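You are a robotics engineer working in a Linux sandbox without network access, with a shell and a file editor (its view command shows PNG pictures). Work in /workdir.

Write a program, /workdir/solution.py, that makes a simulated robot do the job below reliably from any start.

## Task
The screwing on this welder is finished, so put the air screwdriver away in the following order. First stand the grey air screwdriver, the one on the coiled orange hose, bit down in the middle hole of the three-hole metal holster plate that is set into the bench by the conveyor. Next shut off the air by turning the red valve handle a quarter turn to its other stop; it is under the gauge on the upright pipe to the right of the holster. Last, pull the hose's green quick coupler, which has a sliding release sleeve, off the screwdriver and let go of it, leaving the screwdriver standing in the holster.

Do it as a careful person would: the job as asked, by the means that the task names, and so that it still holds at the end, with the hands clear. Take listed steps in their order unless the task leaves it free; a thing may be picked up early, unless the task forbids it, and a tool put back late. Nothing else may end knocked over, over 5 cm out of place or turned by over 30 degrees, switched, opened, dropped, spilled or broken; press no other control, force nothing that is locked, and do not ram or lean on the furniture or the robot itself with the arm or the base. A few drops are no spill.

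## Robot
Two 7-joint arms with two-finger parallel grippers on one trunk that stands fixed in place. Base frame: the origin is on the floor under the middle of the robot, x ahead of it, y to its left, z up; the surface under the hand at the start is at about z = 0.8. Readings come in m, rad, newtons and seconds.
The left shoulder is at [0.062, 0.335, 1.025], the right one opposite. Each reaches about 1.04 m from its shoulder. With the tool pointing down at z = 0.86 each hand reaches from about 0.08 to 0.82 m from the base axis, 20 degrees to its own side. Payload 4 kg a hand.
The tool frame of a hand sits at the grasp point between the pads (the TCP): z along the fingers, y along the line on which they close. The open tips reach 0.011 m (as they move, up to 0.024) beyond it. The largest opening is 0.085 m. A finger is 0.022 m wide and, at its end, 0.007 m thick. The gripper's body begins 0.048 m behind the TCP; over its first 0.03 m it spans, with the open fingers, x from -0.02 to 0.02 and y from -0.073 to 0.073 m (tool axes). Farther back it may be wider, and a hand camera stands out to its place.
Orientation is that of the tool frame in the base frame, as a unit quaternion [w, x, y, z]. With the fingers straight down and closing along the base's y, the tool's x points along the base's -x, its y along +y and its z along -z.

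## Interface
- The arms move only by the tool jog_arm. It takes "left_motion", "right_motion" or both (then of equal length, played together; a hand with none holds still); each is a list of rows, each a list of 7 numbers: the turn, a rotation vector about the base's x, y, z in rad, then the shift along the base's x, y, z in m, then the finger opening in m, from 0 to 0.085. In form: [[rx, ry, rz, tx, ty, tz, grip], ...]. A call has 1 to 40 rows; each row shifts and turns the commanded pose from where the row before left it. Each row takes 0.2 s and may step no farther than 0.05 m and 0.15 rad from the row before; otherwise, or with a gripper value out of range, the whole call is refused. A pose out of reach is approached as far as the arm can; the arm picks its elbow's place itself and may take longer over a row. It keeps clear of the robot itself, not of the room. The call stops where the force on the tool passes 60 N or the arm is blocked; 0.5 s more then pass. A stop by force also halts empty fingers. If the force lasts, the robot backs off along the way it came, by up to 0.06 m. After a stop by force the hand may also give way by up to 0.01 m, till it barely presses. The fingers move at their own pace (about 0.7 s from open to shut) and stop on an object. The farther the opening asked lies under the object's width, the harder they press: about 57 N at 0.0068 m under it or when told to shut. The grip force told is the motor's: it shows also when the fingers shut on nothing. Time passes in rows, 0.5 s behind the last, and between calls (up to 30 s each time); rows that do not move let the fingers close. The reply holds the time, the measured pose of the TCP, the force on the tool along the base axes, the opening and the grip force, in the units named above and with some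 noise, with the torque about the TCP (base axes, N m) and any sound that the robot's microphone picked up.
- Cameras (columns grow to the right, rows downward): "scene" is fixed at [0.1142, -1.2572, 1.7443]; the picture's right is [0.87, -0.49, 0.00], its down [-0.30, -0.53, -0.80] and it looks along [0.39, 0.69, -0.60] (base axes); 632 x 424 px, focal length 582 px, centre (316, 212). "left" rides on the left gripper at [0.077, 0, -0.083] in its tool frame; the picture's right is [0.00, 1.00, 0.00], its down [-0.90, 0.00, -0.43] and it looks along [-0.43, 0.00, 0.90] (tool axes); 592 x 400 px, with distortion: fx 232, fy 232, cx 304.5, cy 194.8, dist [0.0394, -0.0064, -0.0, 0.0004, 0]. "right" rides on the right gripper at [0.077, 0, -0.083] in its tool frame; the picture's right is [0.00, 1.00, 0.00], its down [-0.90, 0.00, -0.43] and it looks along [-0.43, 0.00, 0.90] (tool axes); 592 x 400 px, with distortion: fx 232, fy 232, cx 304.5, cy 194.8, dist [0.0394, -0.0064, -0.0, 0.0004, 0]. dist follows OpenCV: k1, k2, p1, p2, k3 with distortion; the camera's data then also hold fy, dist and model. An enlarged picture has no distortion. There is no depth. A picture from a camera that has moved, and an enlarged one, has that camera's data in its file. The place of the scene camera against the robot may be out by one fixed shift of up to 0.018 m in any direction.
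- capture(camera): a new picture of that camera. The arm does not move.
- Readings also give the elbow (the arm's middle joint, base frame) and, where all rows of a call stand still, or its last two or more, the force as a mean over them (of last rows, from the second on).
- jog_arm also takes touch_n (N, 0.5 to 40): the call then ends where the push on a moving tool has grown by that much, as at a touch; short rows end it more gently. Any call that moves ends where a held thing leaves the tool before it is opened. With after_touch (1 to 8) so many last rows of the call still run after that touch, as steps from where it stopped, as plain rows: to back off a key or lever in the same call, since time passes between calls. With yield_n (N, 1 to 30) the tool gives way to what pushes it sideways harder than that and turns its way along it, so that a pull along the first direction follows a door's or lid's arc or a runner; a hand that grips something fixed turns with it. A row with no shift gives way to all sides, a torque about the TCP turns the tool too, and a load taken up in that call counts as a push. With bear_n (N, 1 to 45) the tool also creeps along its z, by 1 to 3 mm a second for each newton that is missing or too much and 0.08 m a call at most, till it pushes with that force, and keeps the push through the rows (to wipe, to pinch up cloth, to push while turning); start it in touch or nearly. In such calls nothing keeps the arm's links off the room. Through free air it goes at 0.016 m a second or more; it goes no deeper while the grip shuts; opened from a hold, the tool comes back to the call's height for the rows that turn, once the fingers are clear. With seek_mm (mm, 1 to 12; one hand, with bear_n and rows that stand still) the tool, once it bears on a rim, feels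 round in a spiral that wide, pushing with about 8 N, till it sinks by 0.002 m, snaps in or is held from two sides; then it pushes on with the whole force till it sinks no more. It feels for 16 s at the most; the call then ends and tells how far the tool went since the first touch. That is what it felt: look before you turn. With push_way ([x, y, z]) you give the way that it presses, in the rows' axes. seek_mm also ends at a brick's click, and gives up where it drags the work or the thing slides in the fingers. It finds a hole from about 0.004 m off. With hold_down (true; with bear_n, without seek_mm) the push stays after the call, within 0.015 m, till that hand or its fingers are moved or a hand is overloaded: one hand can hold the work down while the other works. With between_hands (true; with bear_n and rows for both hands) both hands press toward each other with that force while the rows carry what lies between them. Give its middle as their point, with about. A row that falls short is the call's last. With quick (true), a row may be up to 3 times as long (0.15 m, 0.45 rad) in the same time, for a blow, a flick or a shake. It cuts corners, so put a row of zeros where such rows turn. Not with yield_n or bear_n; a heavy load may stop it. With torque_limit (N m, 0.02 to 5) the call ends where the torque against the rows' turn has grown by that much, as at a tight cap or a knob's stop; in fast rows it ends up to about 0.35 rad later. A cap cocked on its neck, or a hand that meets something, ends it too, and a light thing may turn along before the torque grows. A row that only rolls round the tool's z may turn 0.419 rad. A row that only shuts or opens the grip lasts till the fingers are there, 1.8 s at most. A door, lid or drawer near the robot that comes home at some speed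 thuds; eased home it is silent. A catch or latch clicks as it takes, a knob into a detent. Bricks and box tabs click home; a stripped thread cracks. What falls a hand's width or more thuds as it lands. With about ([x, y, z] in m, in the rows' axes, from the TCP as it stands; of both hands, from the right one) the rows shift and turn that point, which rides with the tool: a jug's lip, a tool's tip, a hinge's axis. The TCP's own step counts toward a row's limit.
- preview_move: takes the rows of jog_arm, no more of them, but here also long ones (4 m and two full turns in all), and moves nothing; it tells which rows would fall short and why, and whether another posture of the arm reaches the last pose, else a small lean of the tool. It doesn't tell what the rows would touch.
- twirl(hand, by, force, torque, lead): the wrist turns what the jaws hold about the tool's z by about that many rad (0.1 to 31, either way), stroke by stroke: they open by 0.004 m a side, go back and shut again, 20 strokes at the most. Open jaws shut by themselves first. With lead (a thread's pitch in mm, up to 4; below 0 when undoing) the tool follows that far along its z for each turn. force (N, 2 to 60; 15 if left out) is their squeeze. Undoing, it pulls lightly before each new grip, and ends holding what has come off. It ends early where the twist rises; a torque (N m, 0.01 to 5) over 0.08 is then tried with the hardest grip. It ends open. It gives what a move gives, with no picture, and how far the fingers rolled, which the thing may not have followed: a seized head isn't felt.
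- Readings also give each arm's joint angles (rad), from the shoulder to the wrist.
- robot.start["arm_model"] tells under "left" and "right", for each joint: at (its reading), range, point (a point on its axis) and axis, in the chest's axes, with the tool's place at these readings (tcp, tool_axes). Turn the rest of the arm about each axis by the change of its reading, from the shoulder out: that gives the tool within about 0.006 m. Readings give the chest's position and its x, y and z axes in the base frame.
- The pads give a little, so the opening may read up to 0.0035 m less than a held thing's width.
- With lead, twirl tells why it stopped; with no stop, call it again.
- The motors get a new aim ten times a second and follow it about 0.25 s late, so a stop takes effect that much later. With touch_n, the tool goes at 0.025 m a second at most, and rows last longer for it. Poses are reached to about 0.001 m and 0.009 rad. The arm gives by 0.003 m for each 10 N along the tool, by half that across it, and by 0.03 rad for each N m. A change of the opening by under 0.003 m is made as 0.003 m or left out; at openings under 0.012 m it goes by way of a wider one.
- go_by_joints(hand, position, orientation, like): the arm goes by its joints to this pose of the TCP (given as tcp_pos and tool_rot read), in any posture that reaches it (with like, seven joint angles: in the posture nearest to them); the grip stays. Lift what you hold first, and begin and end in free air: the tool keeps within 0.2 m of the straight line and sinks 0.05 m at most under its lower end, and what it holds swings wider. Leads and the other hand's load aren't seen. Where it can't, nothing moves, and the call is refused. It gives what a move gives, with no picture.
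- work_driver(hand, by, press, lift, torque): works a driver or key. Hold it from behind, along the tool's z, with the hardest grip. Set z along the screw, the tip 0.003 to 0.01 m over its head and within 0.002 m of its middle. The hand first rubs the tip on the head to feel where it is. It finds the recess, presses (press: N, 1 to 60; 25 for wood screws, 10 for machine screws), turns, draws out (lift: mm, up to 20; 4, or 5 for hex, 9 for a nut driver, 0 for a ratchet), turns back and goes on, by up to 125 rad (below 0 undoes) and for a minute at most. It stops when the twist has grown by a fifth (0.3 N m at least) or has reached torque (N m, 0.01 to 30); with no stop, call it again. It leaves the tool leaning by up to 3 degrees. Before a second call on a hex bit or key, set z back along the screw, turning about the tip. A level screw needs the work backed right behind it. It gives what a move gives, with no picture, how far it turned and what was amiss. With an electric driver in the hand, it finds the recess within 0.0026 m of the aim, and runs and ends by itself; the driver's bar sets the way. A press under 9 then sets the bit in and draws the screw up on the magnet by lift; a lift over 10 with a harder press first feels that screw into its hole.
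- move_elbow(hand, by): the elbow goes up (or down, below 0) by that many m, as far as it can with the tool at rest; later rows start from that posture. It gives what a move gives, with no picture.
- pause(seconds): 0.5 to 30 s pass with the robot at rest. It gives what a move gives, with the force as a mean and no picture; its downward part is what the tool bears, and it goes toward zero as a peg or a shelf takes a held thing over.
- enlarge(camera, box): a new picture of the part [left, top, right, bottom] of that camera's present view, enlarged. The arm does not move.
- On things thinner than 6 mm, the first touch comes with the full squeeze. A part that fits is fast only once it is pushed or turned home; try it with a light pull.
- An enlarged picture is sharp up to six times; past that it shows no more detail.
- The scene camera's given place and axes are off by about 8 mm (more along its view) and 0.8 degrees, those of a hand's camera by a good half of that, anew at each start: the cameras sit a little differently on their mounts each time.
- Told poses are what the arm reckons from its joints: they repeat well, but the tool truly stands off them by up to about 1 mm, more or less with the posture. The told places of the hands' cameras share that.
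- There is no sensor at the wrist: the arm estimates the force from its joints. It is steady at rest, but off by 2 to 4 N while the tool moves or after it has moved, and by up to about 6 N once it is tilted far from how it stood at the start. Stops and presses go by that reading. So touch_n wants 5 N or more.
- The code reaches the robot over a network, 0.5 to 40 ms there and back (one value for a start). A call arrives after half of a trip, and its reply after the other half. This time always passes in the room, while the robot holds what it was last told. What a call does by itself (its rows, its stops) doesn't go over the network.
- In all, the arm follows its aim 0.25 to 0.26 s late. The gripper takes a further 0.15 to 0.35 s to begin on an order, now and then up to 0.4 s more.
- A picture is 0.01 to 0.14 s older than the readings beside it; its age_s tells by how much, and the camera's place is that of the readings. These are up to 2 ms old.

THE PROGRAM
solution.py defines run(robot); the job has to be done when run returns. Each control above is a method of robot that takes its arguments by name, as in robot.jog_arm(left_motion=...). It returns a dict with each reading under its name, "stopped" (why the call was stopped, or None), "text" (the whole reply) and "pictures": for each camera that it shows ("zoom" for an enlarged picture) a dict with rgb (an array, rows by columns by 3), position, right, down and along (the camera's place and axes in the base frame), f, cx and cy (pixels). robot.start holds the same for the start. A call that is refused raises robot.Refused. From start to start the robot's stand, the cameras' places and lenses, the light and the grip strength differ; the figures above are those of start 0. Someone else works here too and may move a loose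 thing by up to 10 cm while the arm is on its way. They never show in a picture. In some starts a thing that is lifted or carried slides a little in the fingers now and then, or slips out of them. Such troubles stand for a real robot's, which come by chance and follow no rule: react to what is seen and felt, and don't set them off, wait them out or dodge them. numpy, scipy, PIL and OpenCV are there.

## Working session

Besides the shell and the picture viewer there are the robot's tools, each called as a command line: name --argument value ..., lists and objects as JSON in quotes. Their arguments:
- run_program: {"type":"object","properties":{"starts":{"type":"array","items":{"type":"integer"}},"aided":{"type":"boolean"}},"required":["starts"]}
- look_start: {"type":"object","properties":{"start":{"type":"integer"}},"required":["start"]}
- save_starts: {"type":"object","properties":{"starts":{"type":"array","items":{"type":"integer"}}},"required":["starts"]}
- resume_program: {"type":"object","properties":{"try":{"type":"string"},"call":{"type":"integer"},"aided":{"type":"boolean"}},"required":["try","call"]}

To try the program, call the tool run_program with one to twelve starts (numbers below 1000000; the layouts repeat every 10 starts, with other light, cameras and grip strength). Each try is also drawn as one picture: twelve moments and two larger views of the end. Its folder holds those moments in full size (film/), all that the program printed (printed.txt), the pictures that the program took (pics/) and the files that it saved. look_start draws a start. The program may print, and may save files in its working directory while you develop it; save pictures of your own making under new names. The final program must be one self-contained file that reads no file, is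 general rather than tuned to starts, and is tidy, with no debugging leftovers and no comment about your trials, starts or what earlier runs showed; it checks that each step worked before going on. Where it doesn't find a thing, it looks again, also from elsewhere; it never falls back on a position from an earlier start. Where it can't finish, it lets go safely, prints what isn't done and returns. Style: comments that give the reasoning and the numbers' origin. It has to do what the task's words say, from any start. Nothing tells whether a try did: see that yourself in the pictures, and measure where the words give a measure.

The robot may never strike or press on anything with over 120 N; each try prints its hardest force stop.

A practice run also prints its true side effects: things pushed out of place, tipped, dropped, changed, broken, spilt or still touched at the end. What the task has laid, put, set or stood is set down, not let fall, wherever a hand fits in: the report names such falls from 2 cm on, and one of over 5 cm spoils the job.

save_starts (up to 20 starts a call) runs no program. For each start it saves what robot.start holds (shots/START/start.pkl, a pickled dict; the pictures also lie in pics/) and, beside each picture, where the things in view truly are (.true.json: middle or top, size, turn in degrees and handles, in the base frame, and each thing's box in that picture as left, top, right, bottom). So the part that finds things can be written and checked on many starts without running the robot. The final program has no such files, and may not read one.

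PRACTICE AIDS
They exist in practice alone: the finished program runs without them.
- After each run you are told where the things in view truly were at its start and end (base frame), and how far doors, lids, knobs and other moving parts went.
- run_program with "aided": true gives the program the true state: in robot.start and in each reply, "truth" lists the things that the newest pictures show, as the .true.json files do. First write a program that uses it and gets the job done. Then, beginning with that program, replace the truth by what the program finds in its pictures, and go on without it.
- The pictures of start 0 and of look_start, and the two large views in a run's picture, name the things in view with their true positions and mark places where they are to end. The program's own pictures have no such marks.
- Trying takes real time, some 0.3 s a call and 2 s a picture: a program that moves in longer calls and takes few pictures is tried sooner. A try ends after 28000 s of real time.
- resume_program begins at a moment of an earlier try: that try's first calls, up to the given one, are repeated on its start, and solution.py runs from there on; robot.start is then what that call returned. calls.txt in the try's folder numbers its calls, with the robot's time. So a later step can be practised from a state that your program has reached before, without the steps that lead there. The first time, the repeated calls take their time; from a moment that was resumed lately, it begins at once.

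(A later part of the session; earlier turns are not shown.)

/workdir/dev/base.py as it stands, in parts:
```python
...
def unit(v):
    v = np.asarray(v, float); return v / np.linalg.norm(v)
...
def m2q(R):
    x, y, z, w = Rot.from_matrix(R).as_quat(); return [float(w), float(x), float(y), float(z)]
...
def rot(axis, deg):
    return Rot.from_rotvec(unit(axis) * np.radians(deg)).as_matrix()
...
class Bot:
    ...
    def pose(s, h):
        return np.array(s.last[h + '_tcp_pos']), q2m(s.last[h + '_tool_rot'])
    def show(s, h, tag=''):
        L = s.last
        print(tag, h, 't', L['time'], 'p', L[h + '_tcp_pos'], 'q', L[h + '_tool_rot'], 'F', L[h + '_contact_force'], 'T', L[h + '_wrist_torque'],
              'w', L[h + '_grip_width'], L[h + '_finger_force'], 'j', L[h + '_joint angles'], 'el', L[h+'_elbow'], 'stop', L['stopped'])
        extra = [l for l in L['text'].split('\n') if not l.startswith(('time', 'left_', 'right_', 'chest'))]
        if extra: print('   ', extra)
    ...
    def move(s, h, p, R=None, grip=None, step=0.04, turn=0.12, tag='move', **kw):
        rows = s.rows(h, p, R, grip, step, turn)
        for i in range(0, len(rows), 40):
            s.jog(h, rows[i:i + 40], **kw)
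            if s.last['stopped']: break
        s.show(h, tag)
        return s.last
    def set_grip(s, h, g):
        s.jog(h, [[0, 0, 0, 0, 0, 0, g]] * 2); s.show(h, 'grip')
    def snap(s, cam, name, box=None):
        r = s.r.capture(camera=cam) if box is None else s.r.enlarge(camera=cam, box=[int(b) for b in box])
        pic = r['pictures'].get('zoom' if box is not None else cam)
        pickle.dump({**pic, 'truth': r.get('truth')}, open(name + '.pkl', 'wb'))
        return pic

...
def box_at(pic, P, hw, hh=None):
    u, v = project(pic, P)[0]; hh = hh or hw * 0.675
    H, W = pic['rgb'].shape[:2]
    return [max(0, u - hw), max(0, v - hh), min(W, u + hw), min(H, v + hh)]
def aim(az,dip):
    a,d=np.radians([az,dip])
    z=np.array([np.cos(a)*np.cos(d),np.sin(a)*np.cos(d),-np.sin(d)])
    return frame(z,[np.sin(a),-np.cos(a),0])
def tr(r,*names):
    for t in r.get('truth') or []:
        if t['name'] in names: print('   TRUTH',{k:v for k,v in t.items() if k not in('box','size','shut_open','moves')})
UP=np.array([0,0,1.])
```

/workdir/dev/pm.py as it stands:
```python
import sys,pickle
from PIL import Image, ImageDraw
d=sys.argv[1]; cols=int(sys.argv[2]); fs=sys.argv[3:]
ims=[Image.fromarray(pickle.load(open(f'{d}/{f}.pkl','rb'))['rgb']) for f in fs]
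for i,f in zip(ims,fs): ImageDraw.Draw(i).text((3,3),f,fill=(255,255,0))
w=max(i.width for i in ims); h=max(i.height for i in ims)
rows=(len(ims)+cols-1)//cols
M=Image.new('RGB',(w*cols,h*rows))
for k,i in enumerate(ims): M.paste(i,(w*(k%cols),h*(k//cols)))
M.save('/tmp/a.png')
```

View /workdir/runs/003_start0/film.png

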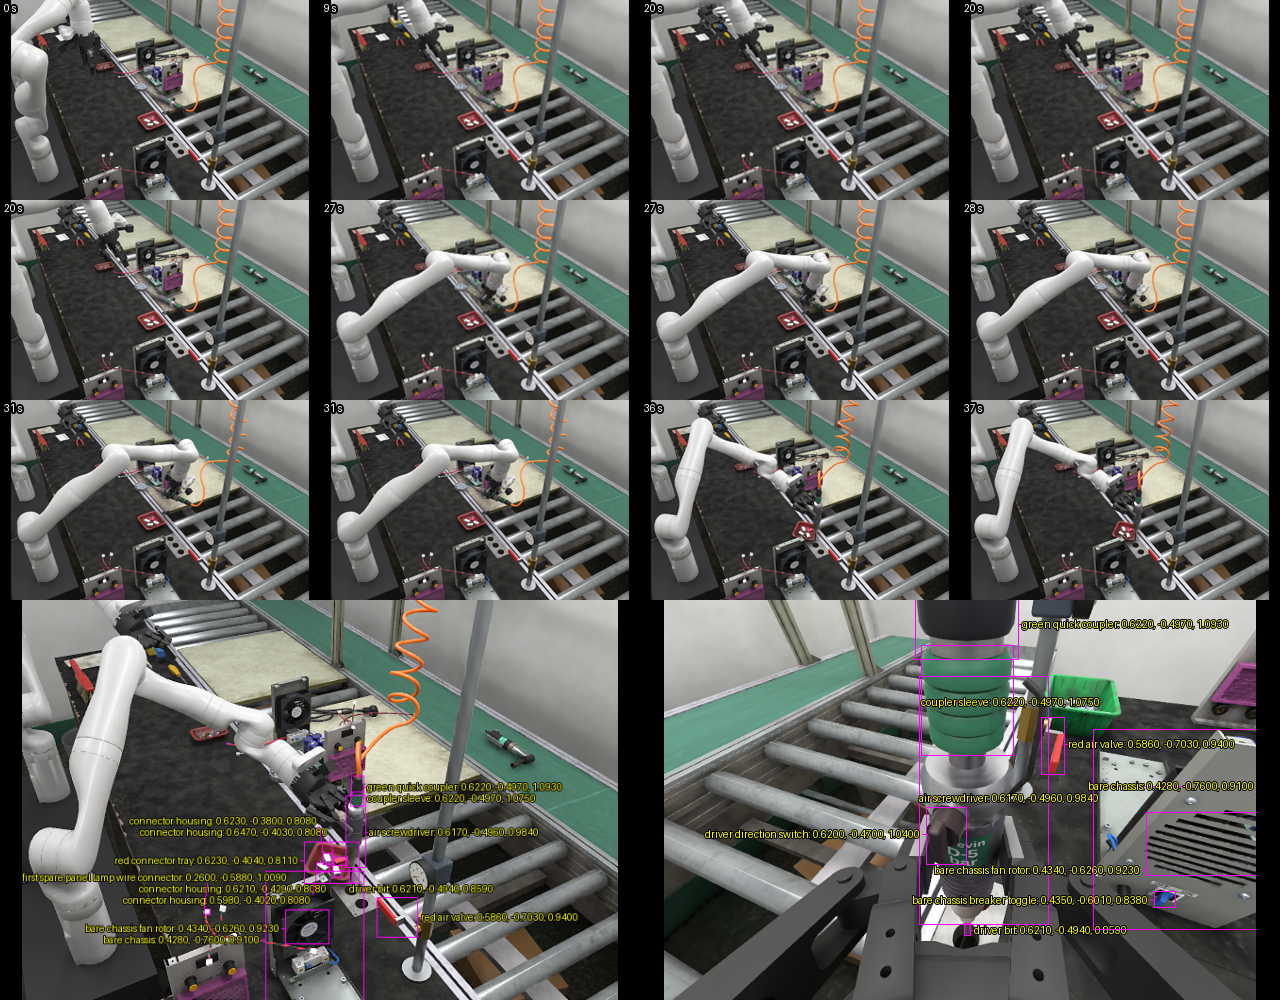

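View /tmp/a.png

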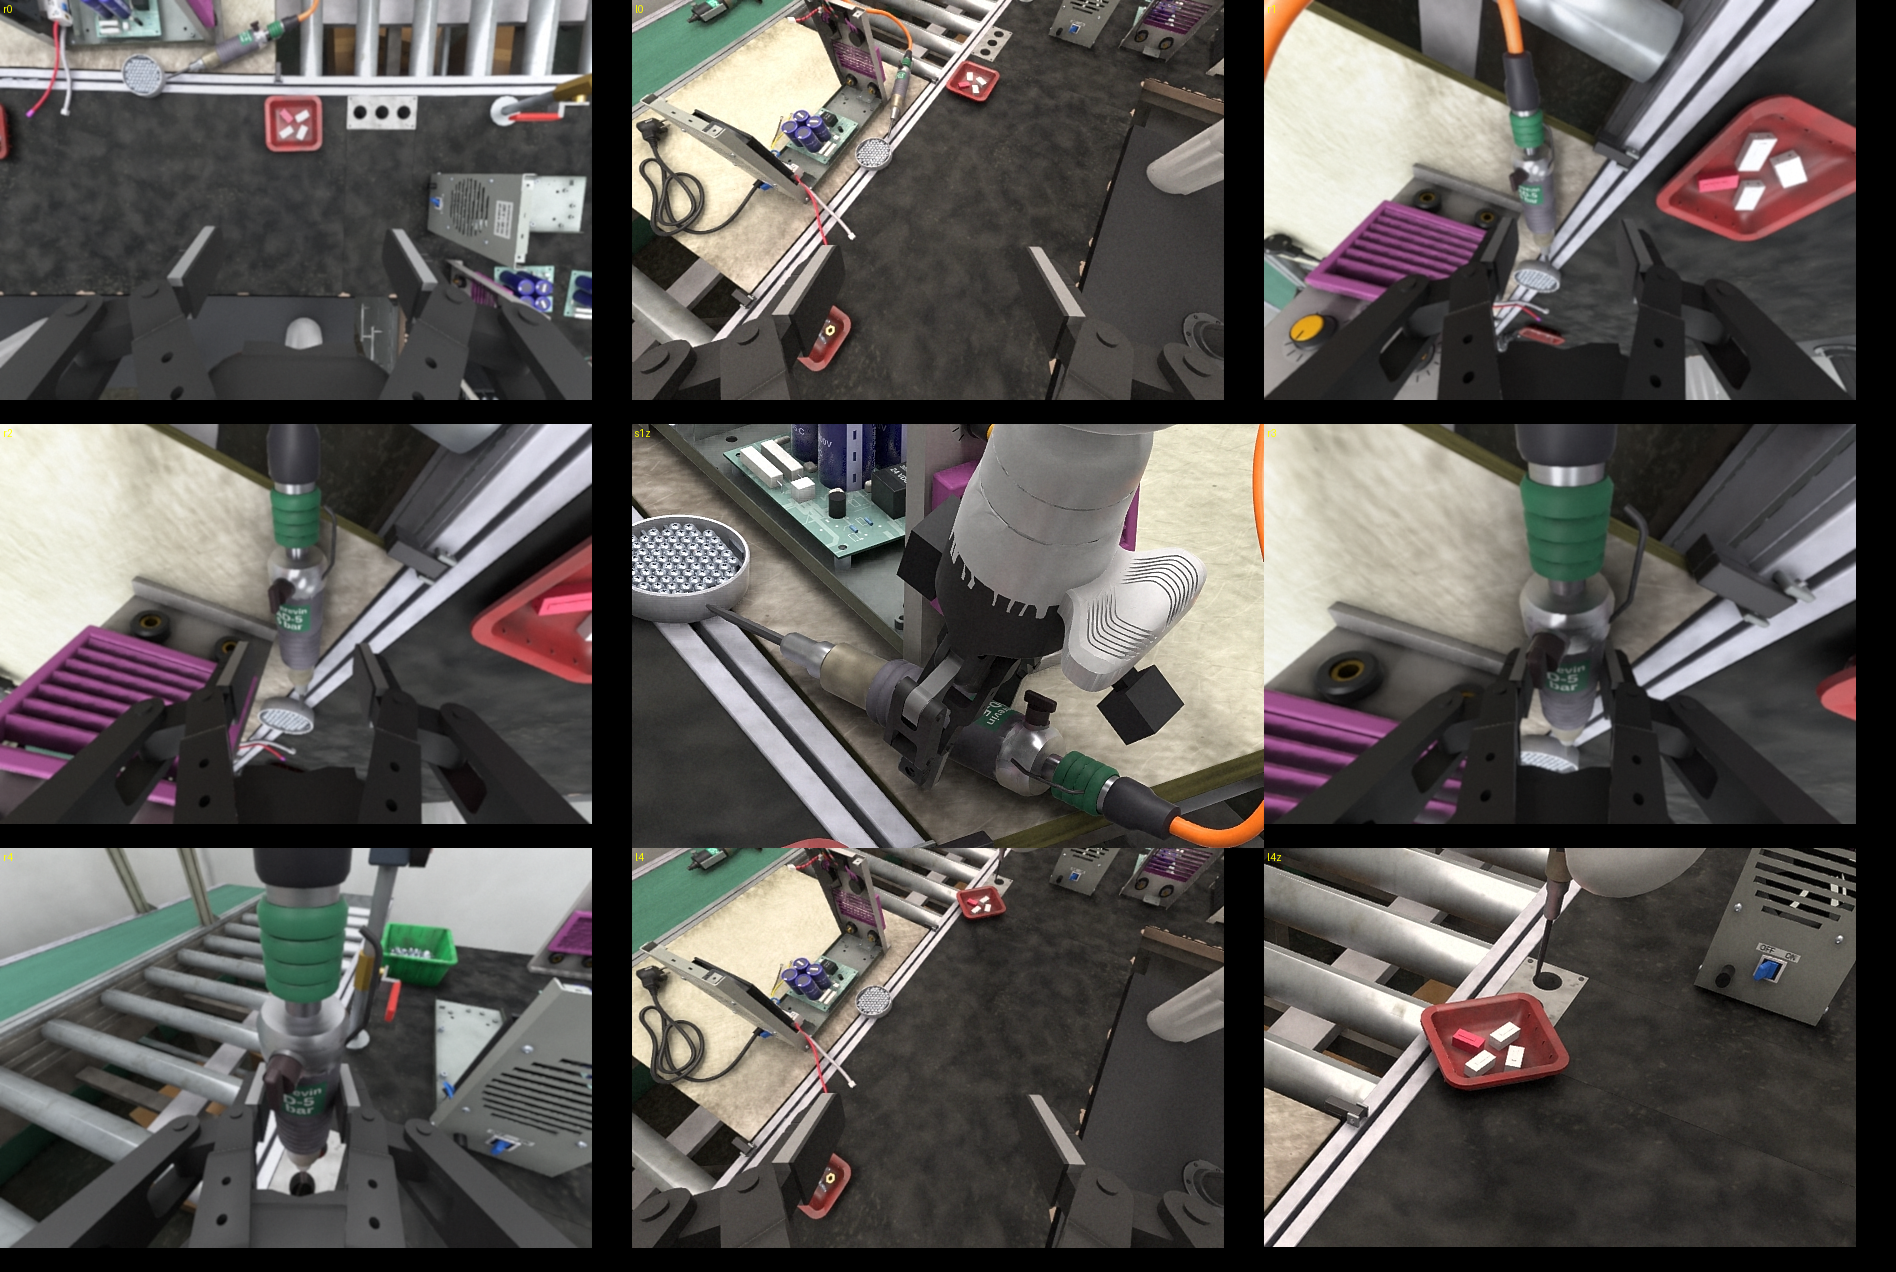

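```bash
cd /workdir; sed -i "s/if not l.startswith(('time', 'left_', 'right_', 'chest'))/if not l.startswith(('time', 'left_', 'right_', 'chest')) and 'allow a turn' not in l/" dev/base.py
cat dev/base.py > solution.py; cat >> solution.py <<'EOF'

def run(robot):
    b = Bot(robot)
    h = 'right'
    T = {t['name']: t for t in robot.start['truth']}
    c = np.array(T['air screwdriver']['centre']); dy = c[1] + 0.181
    hole = np.array([0.62, -0.495 + dy, 0.80])
    b.move('left', [0.42, 0.3, 1.2])
    b.last = robot.go_by_joints(hand=h, position=[0.45, -0.33, 1.22], orientation=m2q(aim(0, 70)), like=[0, 0, 0, 1.4, 0, 1.4, 0]); b.show(h)
    b.last = robot.go_by_joints(hand='left', position=[0.42, 0.1, 1.1], orientation=m2q(aim(-60, 20)), like=[0.5, 0.3, 0, 2.0, 0, -0.3, 0]); b.show('left')
    a = np.array([-np.sin(np.radians(23)), np.cos(np.radians(23)), 0]); n = np.cross(a, UP)
    R = rot(a, -8) @ aim(-67, 110)
    g = c - 0.015 * a + 0.004 * n; g[2] = 0.8185
    z = R[:, 2]
    tcp = g - 0.011 * z
    b.move(h, tcp - 0.10 * z - 0.03 * a - 0.03 * n, R, grip=0.054)
    b.move(h, tcp - 0.06 * z, R)
    b.move(h, tcp, R, step=0.01, touch_n=10)
    b.set_grip(h, 0)
    b.move(h, tcp + [0, 0, 0.04] - 0.01 * n, R, step=0.01)
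    b.move(h, tcp + [0, 0, 0.10] - 0.05 * n - 0.06 * a, R, step=0.02)
    b.move(h, [0.66, -0.35 + dy, 1.05], R)
    R2 = aim(-80, 20)
    b.move(h, hole + [0, 0, 0.22] - 0.011 * R2[:, 2], R2, turn=0.08)
    tr(robot.capture(camera='scene'), 'air screwdriver', 'driver bit', 'coupler sleeve')
    b.move(h, hole + [0, 0, 0.13] - 0.011 * R2[:, 2], R2, step=0.02)
    b.snap(h, 'r1')
    b.move(h, hole + [0, 0, 0.10] - 0.011 * R2[:, 2], R2, step=0.02, touch_n=8)
    b.snap(h, 'r2')
    b.move(h, hole + [0, 0, 0.04] - 0.011 * R2[:, 2], R2, step=0.01, touch_n=12)
    b.last = robot.pause(seconds=1); b.show(h)
    tr(robot.capture(camera='scene'), 'air screwdriver', 'driver bit', 'coupler sleeve')
    b.snap(h, 'r3')
    b.set_grip(h, 0.06)
    b.snap(h, 'r4')
    p, _ = b.pose(h)
    b.move(h, p - 0.10 * unit(R2[:, 2] * [1, 1, 0]) + [0, 0, 0.03], R2)
    b.snap(h, 'r5')
    tr(robot.capture(camera='scene'), 'air screwdriver', 'driver bit', 'coupler sleeve')
    b.move(h, hole + [-0.13, 0.1, 0.25], aim(-50, 0))
    b.snap(h, 'r6')
    p = b.snap('left', 'l1'); b.snap('left', 'l1z', box_at(p, hole + [0, 0, 0.12], 100))
    p = b.snap('scene', 's1'); b.snap('scene', 's1z', box_at(p, hole + [0, 0, 0.15], 130))
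EOF
```

```text
(no output)
```

run_program --starts '[0]' --aided true

```text
start 0: the program ran to its end; ended at 50 s after 31 calls; force stops 0; side effects: none; picture: runs/004_start0/film.png
truly, at the start (base frame, m): air screwdriver middle [0.74, -0.181, 0.819], turned 23.0 degrees; red air valve middle [0.586, -0.703, 0.94], turned to 90.0 degrees (shut 0.0, open 90.0); green quick coupler middle [0.787, -0.28, 0.818], turned 23.0 degrees; first spare panel lamp wire connector middle [0.26, -0.588, 1.009], turned -117.0 degrees; first spare panel arc force wire connector middle [0.277, -0.635, 1.054], turned -136.0 degrees; first spare panel lamp twisted wires middle [0.257, -0.622, 1.002]; hex bolt middle [0.545, 0.345, 0.808], turned -109.0 degrees; brass nut middle [0.54, 0.33, 0.807], turned -80.0 degrees; first spare panel arc force twisted wires middle [0.265, -0.65, 1.018]; brass nut middle [0.569, 0.353, 0.807], turned 172.0 degrees; hex bolt middle [0.56, 0.325, 0.808], turned -74.0 degrees; red bolt tray middle [0.569, 0.338, 0.811], turned -91.0 degrees; hex bolt middle [0.58, 0.346, 0.808], turned 155.0 degrees; hex bolt middle [0.595, 0.335, 0.808], turned 149.0 degrees; first spare panel current twisted wires middle [0.231, -0.666, 1.015]; spare black air screwdriver middle [0.634, 0.476, 0.821], turned 0.0 degrees
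truly, at the end (base frame, m): air screwdriver middle [0.62, -0.494, 0.835], turned 50.0 degrees; driver holster top [0.62, -0.495, 0.755], turned -90.0 degrees; red air valve middle [0.586, -0.703, 0.94], turned to 90.0 degrees (shut 0.0, open 90.0); green quick coupler middle [0.623, -0.496, 0.944], turned 50.0 degrees; coupler sleeve middle [0.623, -0.496, 0.926], slid to -0.0 (shut 0.0, open 0.004); driver direction switch middle [0.64, -0.476, 0.891], turned to 0.0 degrees (shut 0.0, open 90.0); connector housing middle [0.578, -0.32, 0.808], turned -25.0 degrees; bare chassis fan rotor middle [0.434, -0.626, 0.923], turned to -0.0 degrees (shut 0.0, open 360.0); connector housing middle [0.578, -0.286, 0.808], turned -56.0 degrees; connector housing middle [0.612, -0.32, 0.808], turned -60.0 degrees; red connector tray middle [0.595, -0.302, 0.811], turned -88.0 degrees; connector housing middle [0.612, -0.286, 0.808], turned 44.0 degrees; bare chassis breaker toggle middle [0.435, -0.601, 0.838], turned to -25.0 degrees (shut -25.0, open 25.0); first spare panel lamp wire connector middle [0.26, -0.588, 1.009], turned -117.0 degrees; first spare panel arc force wire connector middle [0.277, -0.635, 1.054], turned -136.0 degrees; first spare panel lamp twisted wires middle [0.257, -0.622, 1.002]
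truly, parts that move: red air valve turns from 0 (shut) to 90 (open) degrees: 90 at the start, 90 to 90 on the way, 90 at the end; bare chassis fan rotor turns from 0 (shut) to 360 (open) degrees: -0 at the start, -0 to -0 on the way, -0 at the end; driver direction switch turns from 0 (shut) to 90 (open) degrees: 0 at the start, 0 to 0 on the way, 0 at the end; coupler sleeve slides from 0 (shut) to 4 (open) mm: -0 at the start, -0 to -0 on the way, -0 at the end; right pallet stop turns from 0 (shut) to 175 (open) degrees: -0 at the start, -0 to -0 on the way, -0 at the end; current knob turns from -135 (shut) to 135 (open) degrees: 0 at the start, 0 to 0 on the way, 0 at the end; arc force knob turns from -135 (shut) to 135 (open) degrees: 0 at the start, 0 to 0 on the way, 0 at the end; driver bit slides from 0 (shut) to 3 (open) mm: 0 at the start, 0 to 0 on the way, -0 at the end
3, 1.028, 0.775, 1.592, 0.778, 0.902, -2.164] el [0.3441, -0.104, 1.2379] stop None
move right t 42.0 p [0.6179, -0.4853, 0.9038] q [0.369, 0.628, -0.526, 0.44] F [1.2, 0.8, -6.6] T [0.01, 0.4, -0.26] w 0.0352 52.7 j [0.688, 1.084, 0.766, 1.593, 0.766, 0.871, -2.208] el [0.3541, -0.0981, 1.2181] stop None
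move right t 43.7 p [0.618, -0.4854, 0.8902] q [0.371, 0.626, -0.526, 0.441] F [2.2, 0.8, -3.2] T [0.19, 0.53, -0.45] w 0.0352 53.1 j [0.688, 1.117, 0.764, 1.588, 0.757, 0.864, -2.227] el [0.359, -0.0942, 1.2051] stop stopped in row 4 (right hand): the force on the tool changed by as much as was asked; the commanded pose now lies on the row's line, as far along as the tool got
    ["stopped in row 4 (right hand): the force on the tool changed by as much as was asked; the commanded pose now lies on the row's line, as far along as the tool got"]
 right t 45.2 p [0.6176, -0.4842, 0.8903] q [0.371, 0.626, -0.525, 0.441] F [1.7, 0.2, -3.4] T [0.19, 0.48, -0.39] w 0.0352 52.4 j [0.689, 1.117, 0.764, 1.588, 0.757, 0.866, -2.227] el [0.3578, -0.094, 1.205] stop None
   TRUTH {'name': 'air screwdriver', 'centre': [0.615, -0.495, 0.871], 'yaw': 82.0, 'tilt': 2, 'foot_top_z': [0.769, 0.973]}
   TRUTH {'name': 'coupler sleeve', 'centre': [0.62, -0.498, 0.962], 'handles': [[0.62, -0.498, 0.962]], 'axis': [0.01, -0.03, 1.0], 'now': -0.0}
   TRUTH {'name': 'driver bit', 'centre': [0.618, -0.491, 0.746], 'axis': [0.01, -0.03, 1.0], 'now': -0.0}
grip right t 46.5 p [0.6176, -0.484, 0.8894] q [0.368, 0.628, -0.527, 0.439] F [-0.2, 1.1, -0.3] T [0.22, 0.38, -0.14] w 0.0605 0.0 j [0.688, 1.114, 0.763, 1.592, 0.756, 0.86, -2.227] el [0.358, -0.0949, 1.2071] stop None
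move right t 47.8 p [0.6005, -0.3856, 0.9206] q [0.367, 0.627, -0.528, 0.44] F [1.8, 0.7, 1.6] T [0.27, 0.24, -0.41] w 0.0605 0.0 j [0.838, 1.056, 0.724, 1.524, 0.667, 1.084, -2.175] el [0.3111, -0.0611, 1.2278] stop None
   TRUTH {'name': 'air screwdriver', 'centre': [0.619, -0.497, 0.836], 'yaw': 50.0, 'tilt': 4, 'foot_top_z': [0.734, 0.939]}
   TRUTH {'name': 'coupler sleeve', 'centre': [0.621, -0.506, 0.927], 'handles': [[0.621, -0.506, 0.927]], 'axis': [-0.02, -0.07, 1.0], 'now': -0.0}
   TRUTH {'name': 'driver bit', 'centre': [0.625, -0.49, 0.711], 'axis': [-0.02, -0.07, 1.0], 'now': -0.0}
move right t 50.3 p [0.49, -0.3952, 1.0495] q [0.3, 0.64, -0.299, 0.641] F [-0.1, -1.8, -0.1] T [-0.05, 0.21, -0.02] w 0.0605 0.1 j [1.293, 0.848, 0.946, 2.405, 1.641, 0.909, -3.061] el [0.1552, -0.0247, 1.299] stop None
```

```bash
cd /workdir; cut -c1-200 runs/004_start0/printed.txt | head -16; python3 dev/pm.py runs/004_start0 3 r1 r3 r4 r5 r6 l1 l1z s1 s1z; cat runs/004_start0/calls.txt | tr '\n' ';'
```

```text
move left t 1.5 p [0.42, 0.3001, 1.2001] q [0.0, -0.001, 1.0, 0.001] F [-1.0, -0.2, 0.1] T [0.07, -0.24, 0.06] w 0.0852 0.1 j [0.85, 0.161, 0.969, 1.25, -0.134, 1.798, -3.06] el [0.1139, 0.2809, 1.439
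 right t 9.1 p [0.4494, -0.3297, 1.2205] q [0.001, 0.985, 0.0, 0.174] F [2.2, -0.1, 0.3] T [-0.08, 0.19, -0.01] w 0.0852 0.1 j [0.084, -0.059, 0.079, 1.417, 0.009, 1.435, -0.003] el [0.0359, -0.3371, 
 left t 19.9 p [0.42, 0.0996, 1.0997] q [0.287, 0.711, -0.408, 0.495] F [-0.6, -0.3, -1.1] T [0.19, -0.2, -0.07] w 0.0852 0.0 j [1.824, -0.777, 1.262, 2.435, 0.318, -0.07, 0.482] el [0.1429, 0.609, 1.
move right t 22.9 p [0.7354, -0.2728, 0.9213] q [-0.153, 0.826, -0.532, -0.107] F [1.3, 0.3, -0.9] T [-0.21, -0.15, 0.16] w 0.0543 0.0 j [-0.07, 1.063, 0.059, 0.572, -0.422, 1.562, -1.03] el [0.427, -
move right t 23.9 p [0.7499, -0.2184, 0.8852] q [-0.152, 0.827, -0.531, -0.106] F [1.2, -0.5, -0.5] T [0.05, -0.08, 0.07] w 0.0543 0.0 j [0.009, 1.131, 0.058, 0.536, -0.428, 1.503, -1.091] el [0.4409,
move right t 26.8 p [0.7494, -0.1979, 0.8287] q [-0.153, 0.824, -0.535, -0.106] F [0.9, 1.5, -0.4] T [-0.21, -0.17, -0.02] w 0.0543 0.0 j [0.04, 1.168, 0.052, 0.637, -0.435, 1.361, -1.073] el [0.447, 
grip right t 28.3 p [0.7496, -0.198, 0.829] q [-0.154, 0.824, -0.534, -0.106] F [0.5, 0.6, 2.6] T [-0.15, -0.16, -0.07] w 0.036 54.8 j [0.038, 1.166, 0.052, 0.641, -0.435, 1.36, -1.072] el [0.447, -0.
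move right t 29.8 p [0.7406, -0.2021, 0.8673] q [-0.155, 0.826, -0.532, -0.107] F [1.2, 0.3, -9.3] T [-0.06, -0.02, -0.05] w 0.0356 52.8 j [0.031, 1.101, 0.049, 0.66, -0.429, 1.405, -1.075] el [0.4349
move right t 32.1 p [0.7277, -0.2703, 0.9303] q [-0.151, 0.826, -0.532, -0.105] F [0.5, 1.0, -6.3] T [-0.31, -0.23, -0.07] w 0.0356 53.2 j [-0.065, 1.028, 0.054, 0.616, -0.414, 1.552, -1.031] el [0.41
move right t 33.4 p [0.6588, -0.3506, 1.0494] q [-0.15, 0.826, -0.533, -0.107] F [-1.7, 1.2, -6.2] T [-0.44, -0.3, 0.0] w 0.0352 52.8 j [-0.201, 0.81, 0.052, 0.688, -0.4, 1.74, -0.956] el [0.3581, -0.
move right t 38.8 p [0.6198, -0.4853, 1.0235] q [0.365, 0.631, -0.528, 0.436] F [2.2, 2.8, -6.3] T [-0.06, 0.54, -0.56] w 0.0352 53.1 j [0.693, 0.85, 0.785, 1.548, 0.796, 1.005, -1.997] el [0.3099, -0
   TRUTH {'name': 'air screwdriver', 'centre': [0.617, -0.495, 1.004], 'yaw': 82.0, 'tilt': 3, 'foot_top_z': [0.902, 1.106]}
   TRUTH {'name': 'coupler sleeve', 'centre': [0.623, -0.5, 1.095], 'handles': [[0.623, -0.5, 1.095]], 'axis': [0.01, -0.05, 1.0], 'now': -0.0}
   TRUTH {'name': 'driver bit', 'centre': [0.62, -0.49, 0.879], 'axis': [0.01, -0.05, 1.0], 'now': -0.0}
move right t 40.3 p [0.6186, -0.4851, 0.9339] q [0.37, 0.627, -0.524, 0.441] F [1.1, 2.6, -6.2] T [-0.13, 0.41, -0.41] w 0.0352 52.7 j [0.693, 1.028, 0.775, 1.592, 0.778, 0.902, -2.164] el [0.3441, -0
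move right t 42.0 p [0.6179, -0.4853, 0.9038] q [0.369, 0.628, -0.526, 0.44] F [1.2, 0.8, -6.6] T [0.01, 0.4, -0.26] w 0.0352 52.7 j [0.688, 1.084, 0.766, 1.593, 0.766, 0.871, -2.208] el [0.3541, -0.0
1 1.5 s jog_arm;2 9.1 s go_by_joints;3 19.9 s go_by_joints;4 22.9 s jog_arm;5 23.9 s jog_arm;6 26.8 s jog_arm;7 28.3 s jog_arm;8 29.8 s jog_arm;9 32.1 s jog_arm;10 33.4 s jog_arm;11 38.8 s jog_arm;12 38.8 s capture;13 40.3 s jog_arm;14 40.3 s capture;15 42.0 s jog_arm;16 42.0 s capture;17 43.7 s jog_arm;18 45.2 s pause;19 45.2 s capture;20 45.2 s capture;21 46.5 s jog_arm;22 46.5 s capture;23 47.8 s jog_arm;24 47.8 s capture;25 47.8 s capture;26 50.3 s jog_arm;27 50.3 s capture;28 50.3 s capture;29 50.3 s enlarge;30 50.3 s capture;31 50.3 s enlarge;
```

View /tmp/a.png

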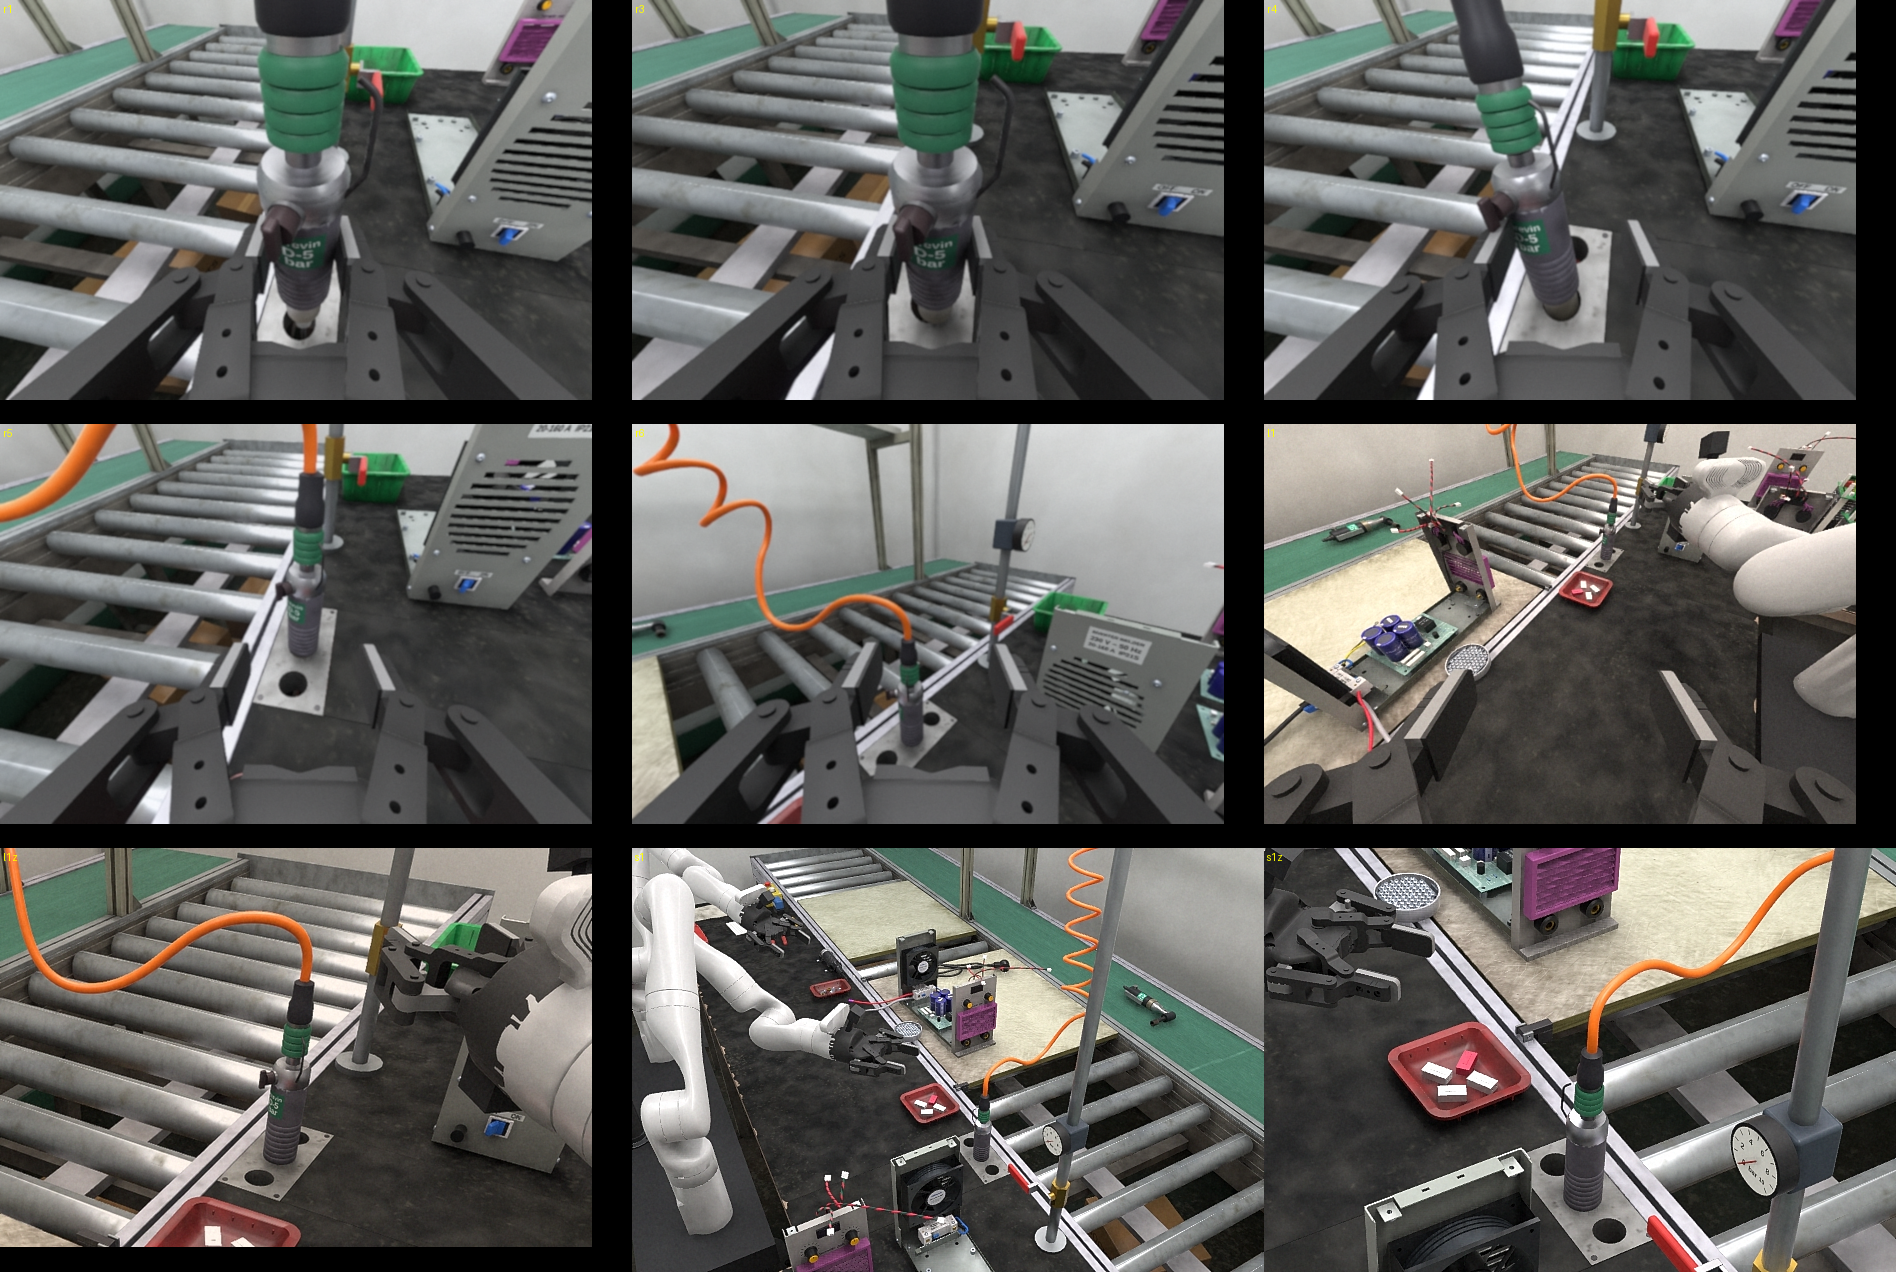

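```bash
cd /workdir; cat dev/base.py > solution.py; cat >> solution.py <<'EOF'

def run(robot):
    b = Bot(robot)
    h = 'right'
    piv = np.array([0.581, -0.75, 0.94])
    b.move(h, [0.48, -0.4, 1.15], aim(-70, 40))
    b.last = robot.go_by_joints(hand=h, position=[0.50, -0.60, 1.15], orientation=m2q(aim(-45, 35)), like=[-0.4, 0.3, 0, 1.7, 0.5, 0.8, -0.5]); b.show(h)
    p = b.snap(h, 'r1'); b.snap(h, 'r1z', box_at(p, piv + [0, 0.03, 0.05], 110))
    r = 0.082
    def at(th): return piv + r * np.array([0, np.cos(np.radians(th)), np.sin(np.radians(th))])
    R = aim(-90, 50)
    b.move(h, at(0) - 0.12 * R[:, 2], R, grip=0.03)
    p = b.snap(h, 'r2'); b.snap(h, 'r2z', box_at(p, piv + [0, 0.03, 0.0], 110))
    b.move(h, at(0) - 0.014 * R[:, 2], R, step=0.02, touch_n=10)
    b.snap(h, 'r3')
    b.set_grip(h, 0.0)
    for th in range(10, 100, 10):
        R = aim(-90, 50 - th / 3)
        b.move(h, at(th) - 0.014 * R[:, 2], R, step=0.008)
        tr(robot.capture(camera='scene'), 'red air valve', 'gauge needle')
        if th in (50, 90):
            p = b.snap('scene', f's{th}'); b.snap('scene', f's{th}z', box_at(p, piv + [0, 0.03, 0.08], 100))
    b.snap(h, 'r4')
    b.set_grip(h, 0.03)
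    b.move(h, at(90) - 0.1 * R[:, 2], R)
    b.snap(h, 'r5')
    b.last = robot.pause(seconds=3); b.show(h)
    tr(robot.capture(camera='scene'), 'red air valve', 'gauge needle', 'air screwdriver', 'driver direction switch')
    p = b.snap('scene', f's'); b.snap('scene', f'sz', box_at(p, piv + [0, 0.03, 0.08], 100))
EOF
```

```text
(no output)
```

resume_program --try "004_start0" --call 26 --aided true

```text
start 0: the program ran to its end; ended at 82 s after 40 calls; force stops 0; side effects: none; picture: runs/005_start0/film.png
truly, at the start (base frame, m): air screwdriver middle [0.74, -0.181, 0.819], turned 23.0 degrees; red air valve middle [0.586, -0.703, 0.94], turned to 90.0 degrees (shut 0.0, open 90.0); green quick coupler middle [0.787, -0.28, 0.818], turned 23.0 degrees; first spare panel lamp wire connector middle [0.26, -0.588, 1.009], turned -117.0 degrees; first spare panel arc force wire connector middle [0.277, -0.635, 1.054], turned -136.0 degrees; first spare panel lamp twisted wires middle [0.257, -0.622, 1.002]; hex bolt middle [0.545, 0.345, 0.808], turned -109.0 degrees; brass nut middle [0.54, 0.33, 0.807], turned -80.0 degrees; first spare panel arc force twisted wires middle [0.265, -0.65, 1.018]; brass nut middle [0.569, 0.353, 0.807], turned 172.0 degrees; hex bolt middle [0.56, 0.325, 0.808], turned -74.0 degrees; red bolt tray middle [0.569, 0.338, 0.811], turned -91.0 degrees; hex bolt middle [0.58, 0.346, 0.808], turned 155.0 degrees; hex bolt middle [0.595, 0.335, 0.808], turned 149.0 degrees; first spare panel current twisted wires middle [0.231, -0.666, 1.015]; spare black air screwdriver middle [0.634, 0.476, 0.821], turned 0.0 degrees
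truly, at the end (base frame, m): air screwdriver middle [0.62, -0.494, 0.835], turned 50.0 degrees; red air valve middle [0.586, -0.75, 0.987], turned to -0.0 degrees (shut 0.0, open 90.0); green quick coupler middle [0.623, -0.496, 0.944], turned 50.0 degrees; gauge needle middle [0.587, -0.754, 1.092], turned to 0.0 degrees (shut 0.0, open 163.0); bare chassis fan rotor middle [0.434, -0.626, 0.923], turned to -0.0 degrees (shut 0.0, open 360.0); coupler sleeve middle [0.623, -0.496, 0.926], slid to -0.0 (shut 0.0, open 0.004); driver direction switch middle [0.64, -0.476, 0.891], turned to 0.0 degrees (shut 0.0, open 90.0); bare chassis middle [0.428, -0.76, 0.91], turned -90.0 degrees; first spare panel meter wire connector middle [0.367, -0.787, 1.06], turned 164.0 degrees; first spare panel meter twisted wires middle [0.29, -0.71, 1.044]; first spare panel arc force wire connector middle [0.277, -0.635, 1.054], turned -136.0 degrees; first spare panel arc force twisted wires middle [0.265, -0.65, 1.018]; first spare panel lamp wire connector middle [0.26, -0.588, 1.009], turned -117.0 degrees; first spare panel lamp twisted wires middle [0.257, -0.622, 1.002]; first spare panel arc force knob middle [0.264, -0.682, 0.96], turned to 0.0 degrees (shut -135.0, open 135.0); first spare panel current twisted wires middle [0.231, -0.666, 1.015]
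truly, parts that move: red air valve turns from 0 (shut) to 90 (open) degrees: 90 at the start, -0 to 90 on the way, -0 at the end; bare chassis fan rotor turns from 0 (shut) to 360 (open) degrees: -0 at the start, -0 to -0 on the way, -0 at the end; driver direction switch turns from 0 (shut) to 90 (open) degrees: 0 at the start, 0 to 0 on the way, 0 at the end; coupler sleeve slides from 0 (shut) to 4 (open) mm: -0 at the start, -0 to -0 on the way, -0 at the end; right pallet stop turns from 0 (shut) to 175 (open) degrees: -0 at the start, -0 to -0 on the way, -0 at the end; current knob turns from -135 (shut) to 135 (open) degrees: 0 at the start, 0 to 0 on the way, 0 at the end; arc force knob turns from -135 (shut) to 135 (open) degrees: 0 at the start, 0 to 0 on the way, 0 at the end; driver bit slides from 0 (shut) to 3 (open) mm: 0 at the start, 0 to 0 on the way, -0 at the end
 {'name': 'gauge needle', 'centre': [0.587, -0.75, 1.093], 'axis': [-1.0, 0.0, 0.0], 'pivot': [0.588, -0.75, 1.085], 'now': 27.3}
move right t 73.9 p [0.581, -0.7206, 1.0232] q [-0.385, -0.593, 0.594, -0.385] F [-3.0, 11.3, -17.0] T [0.46, 0.32, -0.16] w 0.0081 57.1 j [-0.295, 0.738, -0.152, 1.48, 1.408, 1.244, -2.14] el [0.329, -0.4172, 1.3371] stop None
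   TRUTH {'name': 'red air valve', 'centre': [0.586, -0.746, 0.987], 'handles': [[0.581, -0.744, 1.01]], 'axis': [-1.0, 0.0, 0.0], 'pivot': [0.599, -0.75, 0.94], 'now': 5.2}
   TRUTH {'name': 'gauge needle', 'centre': [0.587, -0.753, 1.093], 'axis': [-1.0, 0.0, 0.0], 'pivot': [0.588, -0.75, 1.085], 'now': 9.3}
move right t 75.0 p [0.581, -0.7271, 1.0235] q [-0.4, -0.582, 0.584, -0.401] F [-0.8, 21.2, -12.1] T [0.83, 0.56, -0.26] w 0.0081 56.4 j [-0.276, 0.759, -0.117, 1.491, 1.454, 1.251, -2.189] el [0.3371, -0.4141, 1.3299] stop None
   TRUTH {'name': 'red air valve', 'centre': [0.586, -0.75, 0.987], 'handles': [[0.581, -0.75, 1.01]], 'axis': [-1.0, 0.0, 0.0], 'pivot': [0.599, -0.75, 0.94], 'now': -0.0}
   TRUTH {'name': 'gauge needle', 'centre': [0.587, -0.754, 1.092], 'axis': [-1.0, 0.0, 0.0], 'pivot': [0.588, -0.75, 1.085], 'now': -0.0}
grip right t 76.5 p [0.5763, -0.7466, 1.0431] q [-0.417, -0.563, 0.573, -0.425] F [-7.3, 2.8, 3.3] T [-0.07, 0.08, -0.11] w 0.0296 0.1 j [-0.286, 0.756, -0.091, 1.503, 1.52, 1.257, -2.227] el [0.335, -0.4159, 1.332] stop None
move right t 78.4 p [0.5854, -0.6531, 1.0478] q [0.405, 0.586, -0.577, 0.4] F [1.6, 2.5, -0.4] T [-0.21, 0.46, -0.37] w 0.0304 0.0 j [-0.164, 0.717, -0.166, 1.496, 1.389, 1.391, -2.168] el [0.3312, -0.381, 1.342] stop None
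 right t 81.9 p [0.5854, -0.6531, 1.0479] q [0.405, 0.586, -0.577, 0.4] F [1.5, 2.5, -0.4] T [-0.2, 0.45, -0.35] w 0.0304 0.0 j [-0.164, 0.717, -0.166, 1.496, 1.389, 1.391, -2.168] el [0.3312, -0.381, 1.342] stop None
   TRUTH {'name': 'air screwdriver', 'centre': [0.62, -0.494, 0.835], 'yaw': 50.0, 'tilt': 0, 'foot_top_z': [0.734, 0.936]}
   TRUTH {'name': 'red air valve', 'centre': [0.586, -0.75, 0.987], 'handles': [[0.581, -0.75, 1.01]], 'axis': [-1.0, 0.0, 0.0], 'pivot': [0.599, -0.75, 0.94], 'now': -0.0}
   TRUTH {'name': 'gauge needle', 'centre': [0.587, -0.754, 1.092], 'axis': [-1.0, 0.0, 0.0], 'pivot': [0.588, -0.75, 1.085], 'now': 0.0}
   TRUTH {'name': 'driver direction switch', 'centre': [0.64, -0.476, 0.891], 'handles': [[0.643, -0.472, 0.891]], 'axis': [0.64, 0.77, 0.0], 'pivot': [0.636, -0.481, 0.891], 'now': 0.0}
```

```bash
cd /workdir; grep -v gauge runs/005_start0/printed.txt | sed -E "s/ q \[[^]]*\]//; s/ j \[.*//; s/'centre.*'now'//" | head -24; python3 dev/pm.py runs/005_start0 3 r1 r1z r2 r3 s50z s90z r4 r5 sz; tail -3 runs/005_start0/calls.txt
```

```text
move right t 52.3 p [0.4798, -0.3999, 1.1497] F [1.9, 2.6, 0.4] T [-0.39, 0.3, -0.45] w 0.0605 0.1
 right t 57.9 p [0.5001, -0.6005, 1.1506] F [2.6, 1.1, -3.0] T [-0.27, 0.2, -0.37] w 0.0605 0.1
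move right t 59.9 p [0.5813, -0.5905, 1.0318] F [1.2, -0.2, 0.0] T [-0.2, 0.25, -0.19] w 0.0304 0.0
move right t 64.8 p [0.5806, -0.6587, 0.9501] F [1.4, 1.8, 2.9] T [-0.01, 0.29, -0.03] w 0.0304 0.0
grip right t 66.3 p [0.5808, -0.6588, 0.9503] F [2.3, 1.1, 2.0] T [-0.35, -0.03, -0.06] w 0.0081 57.0
move right t 67.2 p [0.581, -0.6578, 0.9569] F [2.2, -0.2, -11.6] T [0.12, -0.18, 0.1] w 0.0081 56.6
   TRUTH {'name': 'red air valve', : 84.8}
move right t 68.4 p [0.5809, -0.6623, 0.9807] F [2.9, 2.4, -13.1] T [0.25, 0.14, -0.26] w 0.0081 56.5
   TRUTH {'name': 'red air valve', : 65.6}
move right t 69.3 p [0.5809, -0.6686, 0.9931] F [1.9, 5.1, -10.2] T [0.48, 0.3, -0.36] w 0.0081 56.9
   TRUTH {'name': 'red air valve', : 54.4}
move right t 70.2 p [0.5808, -0.6753, 1.0015] F [0.3, 5.4, -11.4] T [0.34, 0.25, -0.28] w 0.0081 56.2
   TRUTH {'name': 'red air valve', : 45.5}
move right t 71.1 p [0.581, -0.6851, 1.0098] F [0.9, 6.4, -8.9] T [0.6, 0.33, -0.49] w 0.0081 57.1
   TRUTH {'name': 'red air valve', : 35.2}
move right t 72.1 p [0.5808, -0.6965, 1.0166] F [0.7, 6.0, -11.4] T [0.57, 0.31, -0.46] w 0.0081 56.4
   TRUTH {'name': 'red air valve', : 24.5}
move right t 73.0 p [0.581, -0.7083, 1.0206] F [-2.3, 10.9, -14.2] T [0.45, 0.32, -0.31] w 0.0081 56.6
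   TRUTH {'name': 'red air valve', : 15.2}
move right t 73.9 p [0.581, -0.7206, 1.0232] F [-3.0, 11.3, -17.0] T [0.46, 0.32, -0.16] w 0.0081 57.1
   TRUTH {'name': 'red air valve', : 5.2}
move right t 75.0 p [0.581, -0.7271, 1.0235] F [-0.8, 21.2, -12.1] T [0.83, 0.56, -0.26] w 0.0081 56.4
   TRUTH {'name': 'red air valve', : -0.0}
grip right t 76.5 p [0.5763, -0.7466, 1.0431] F [-7.3, 2.8, 3.3] T [-0.07, 0.08, -0.11] w 0.0296 0.1
64 81.9 s capture
65 81.9 s capture
66 81.9 s enlarge
```

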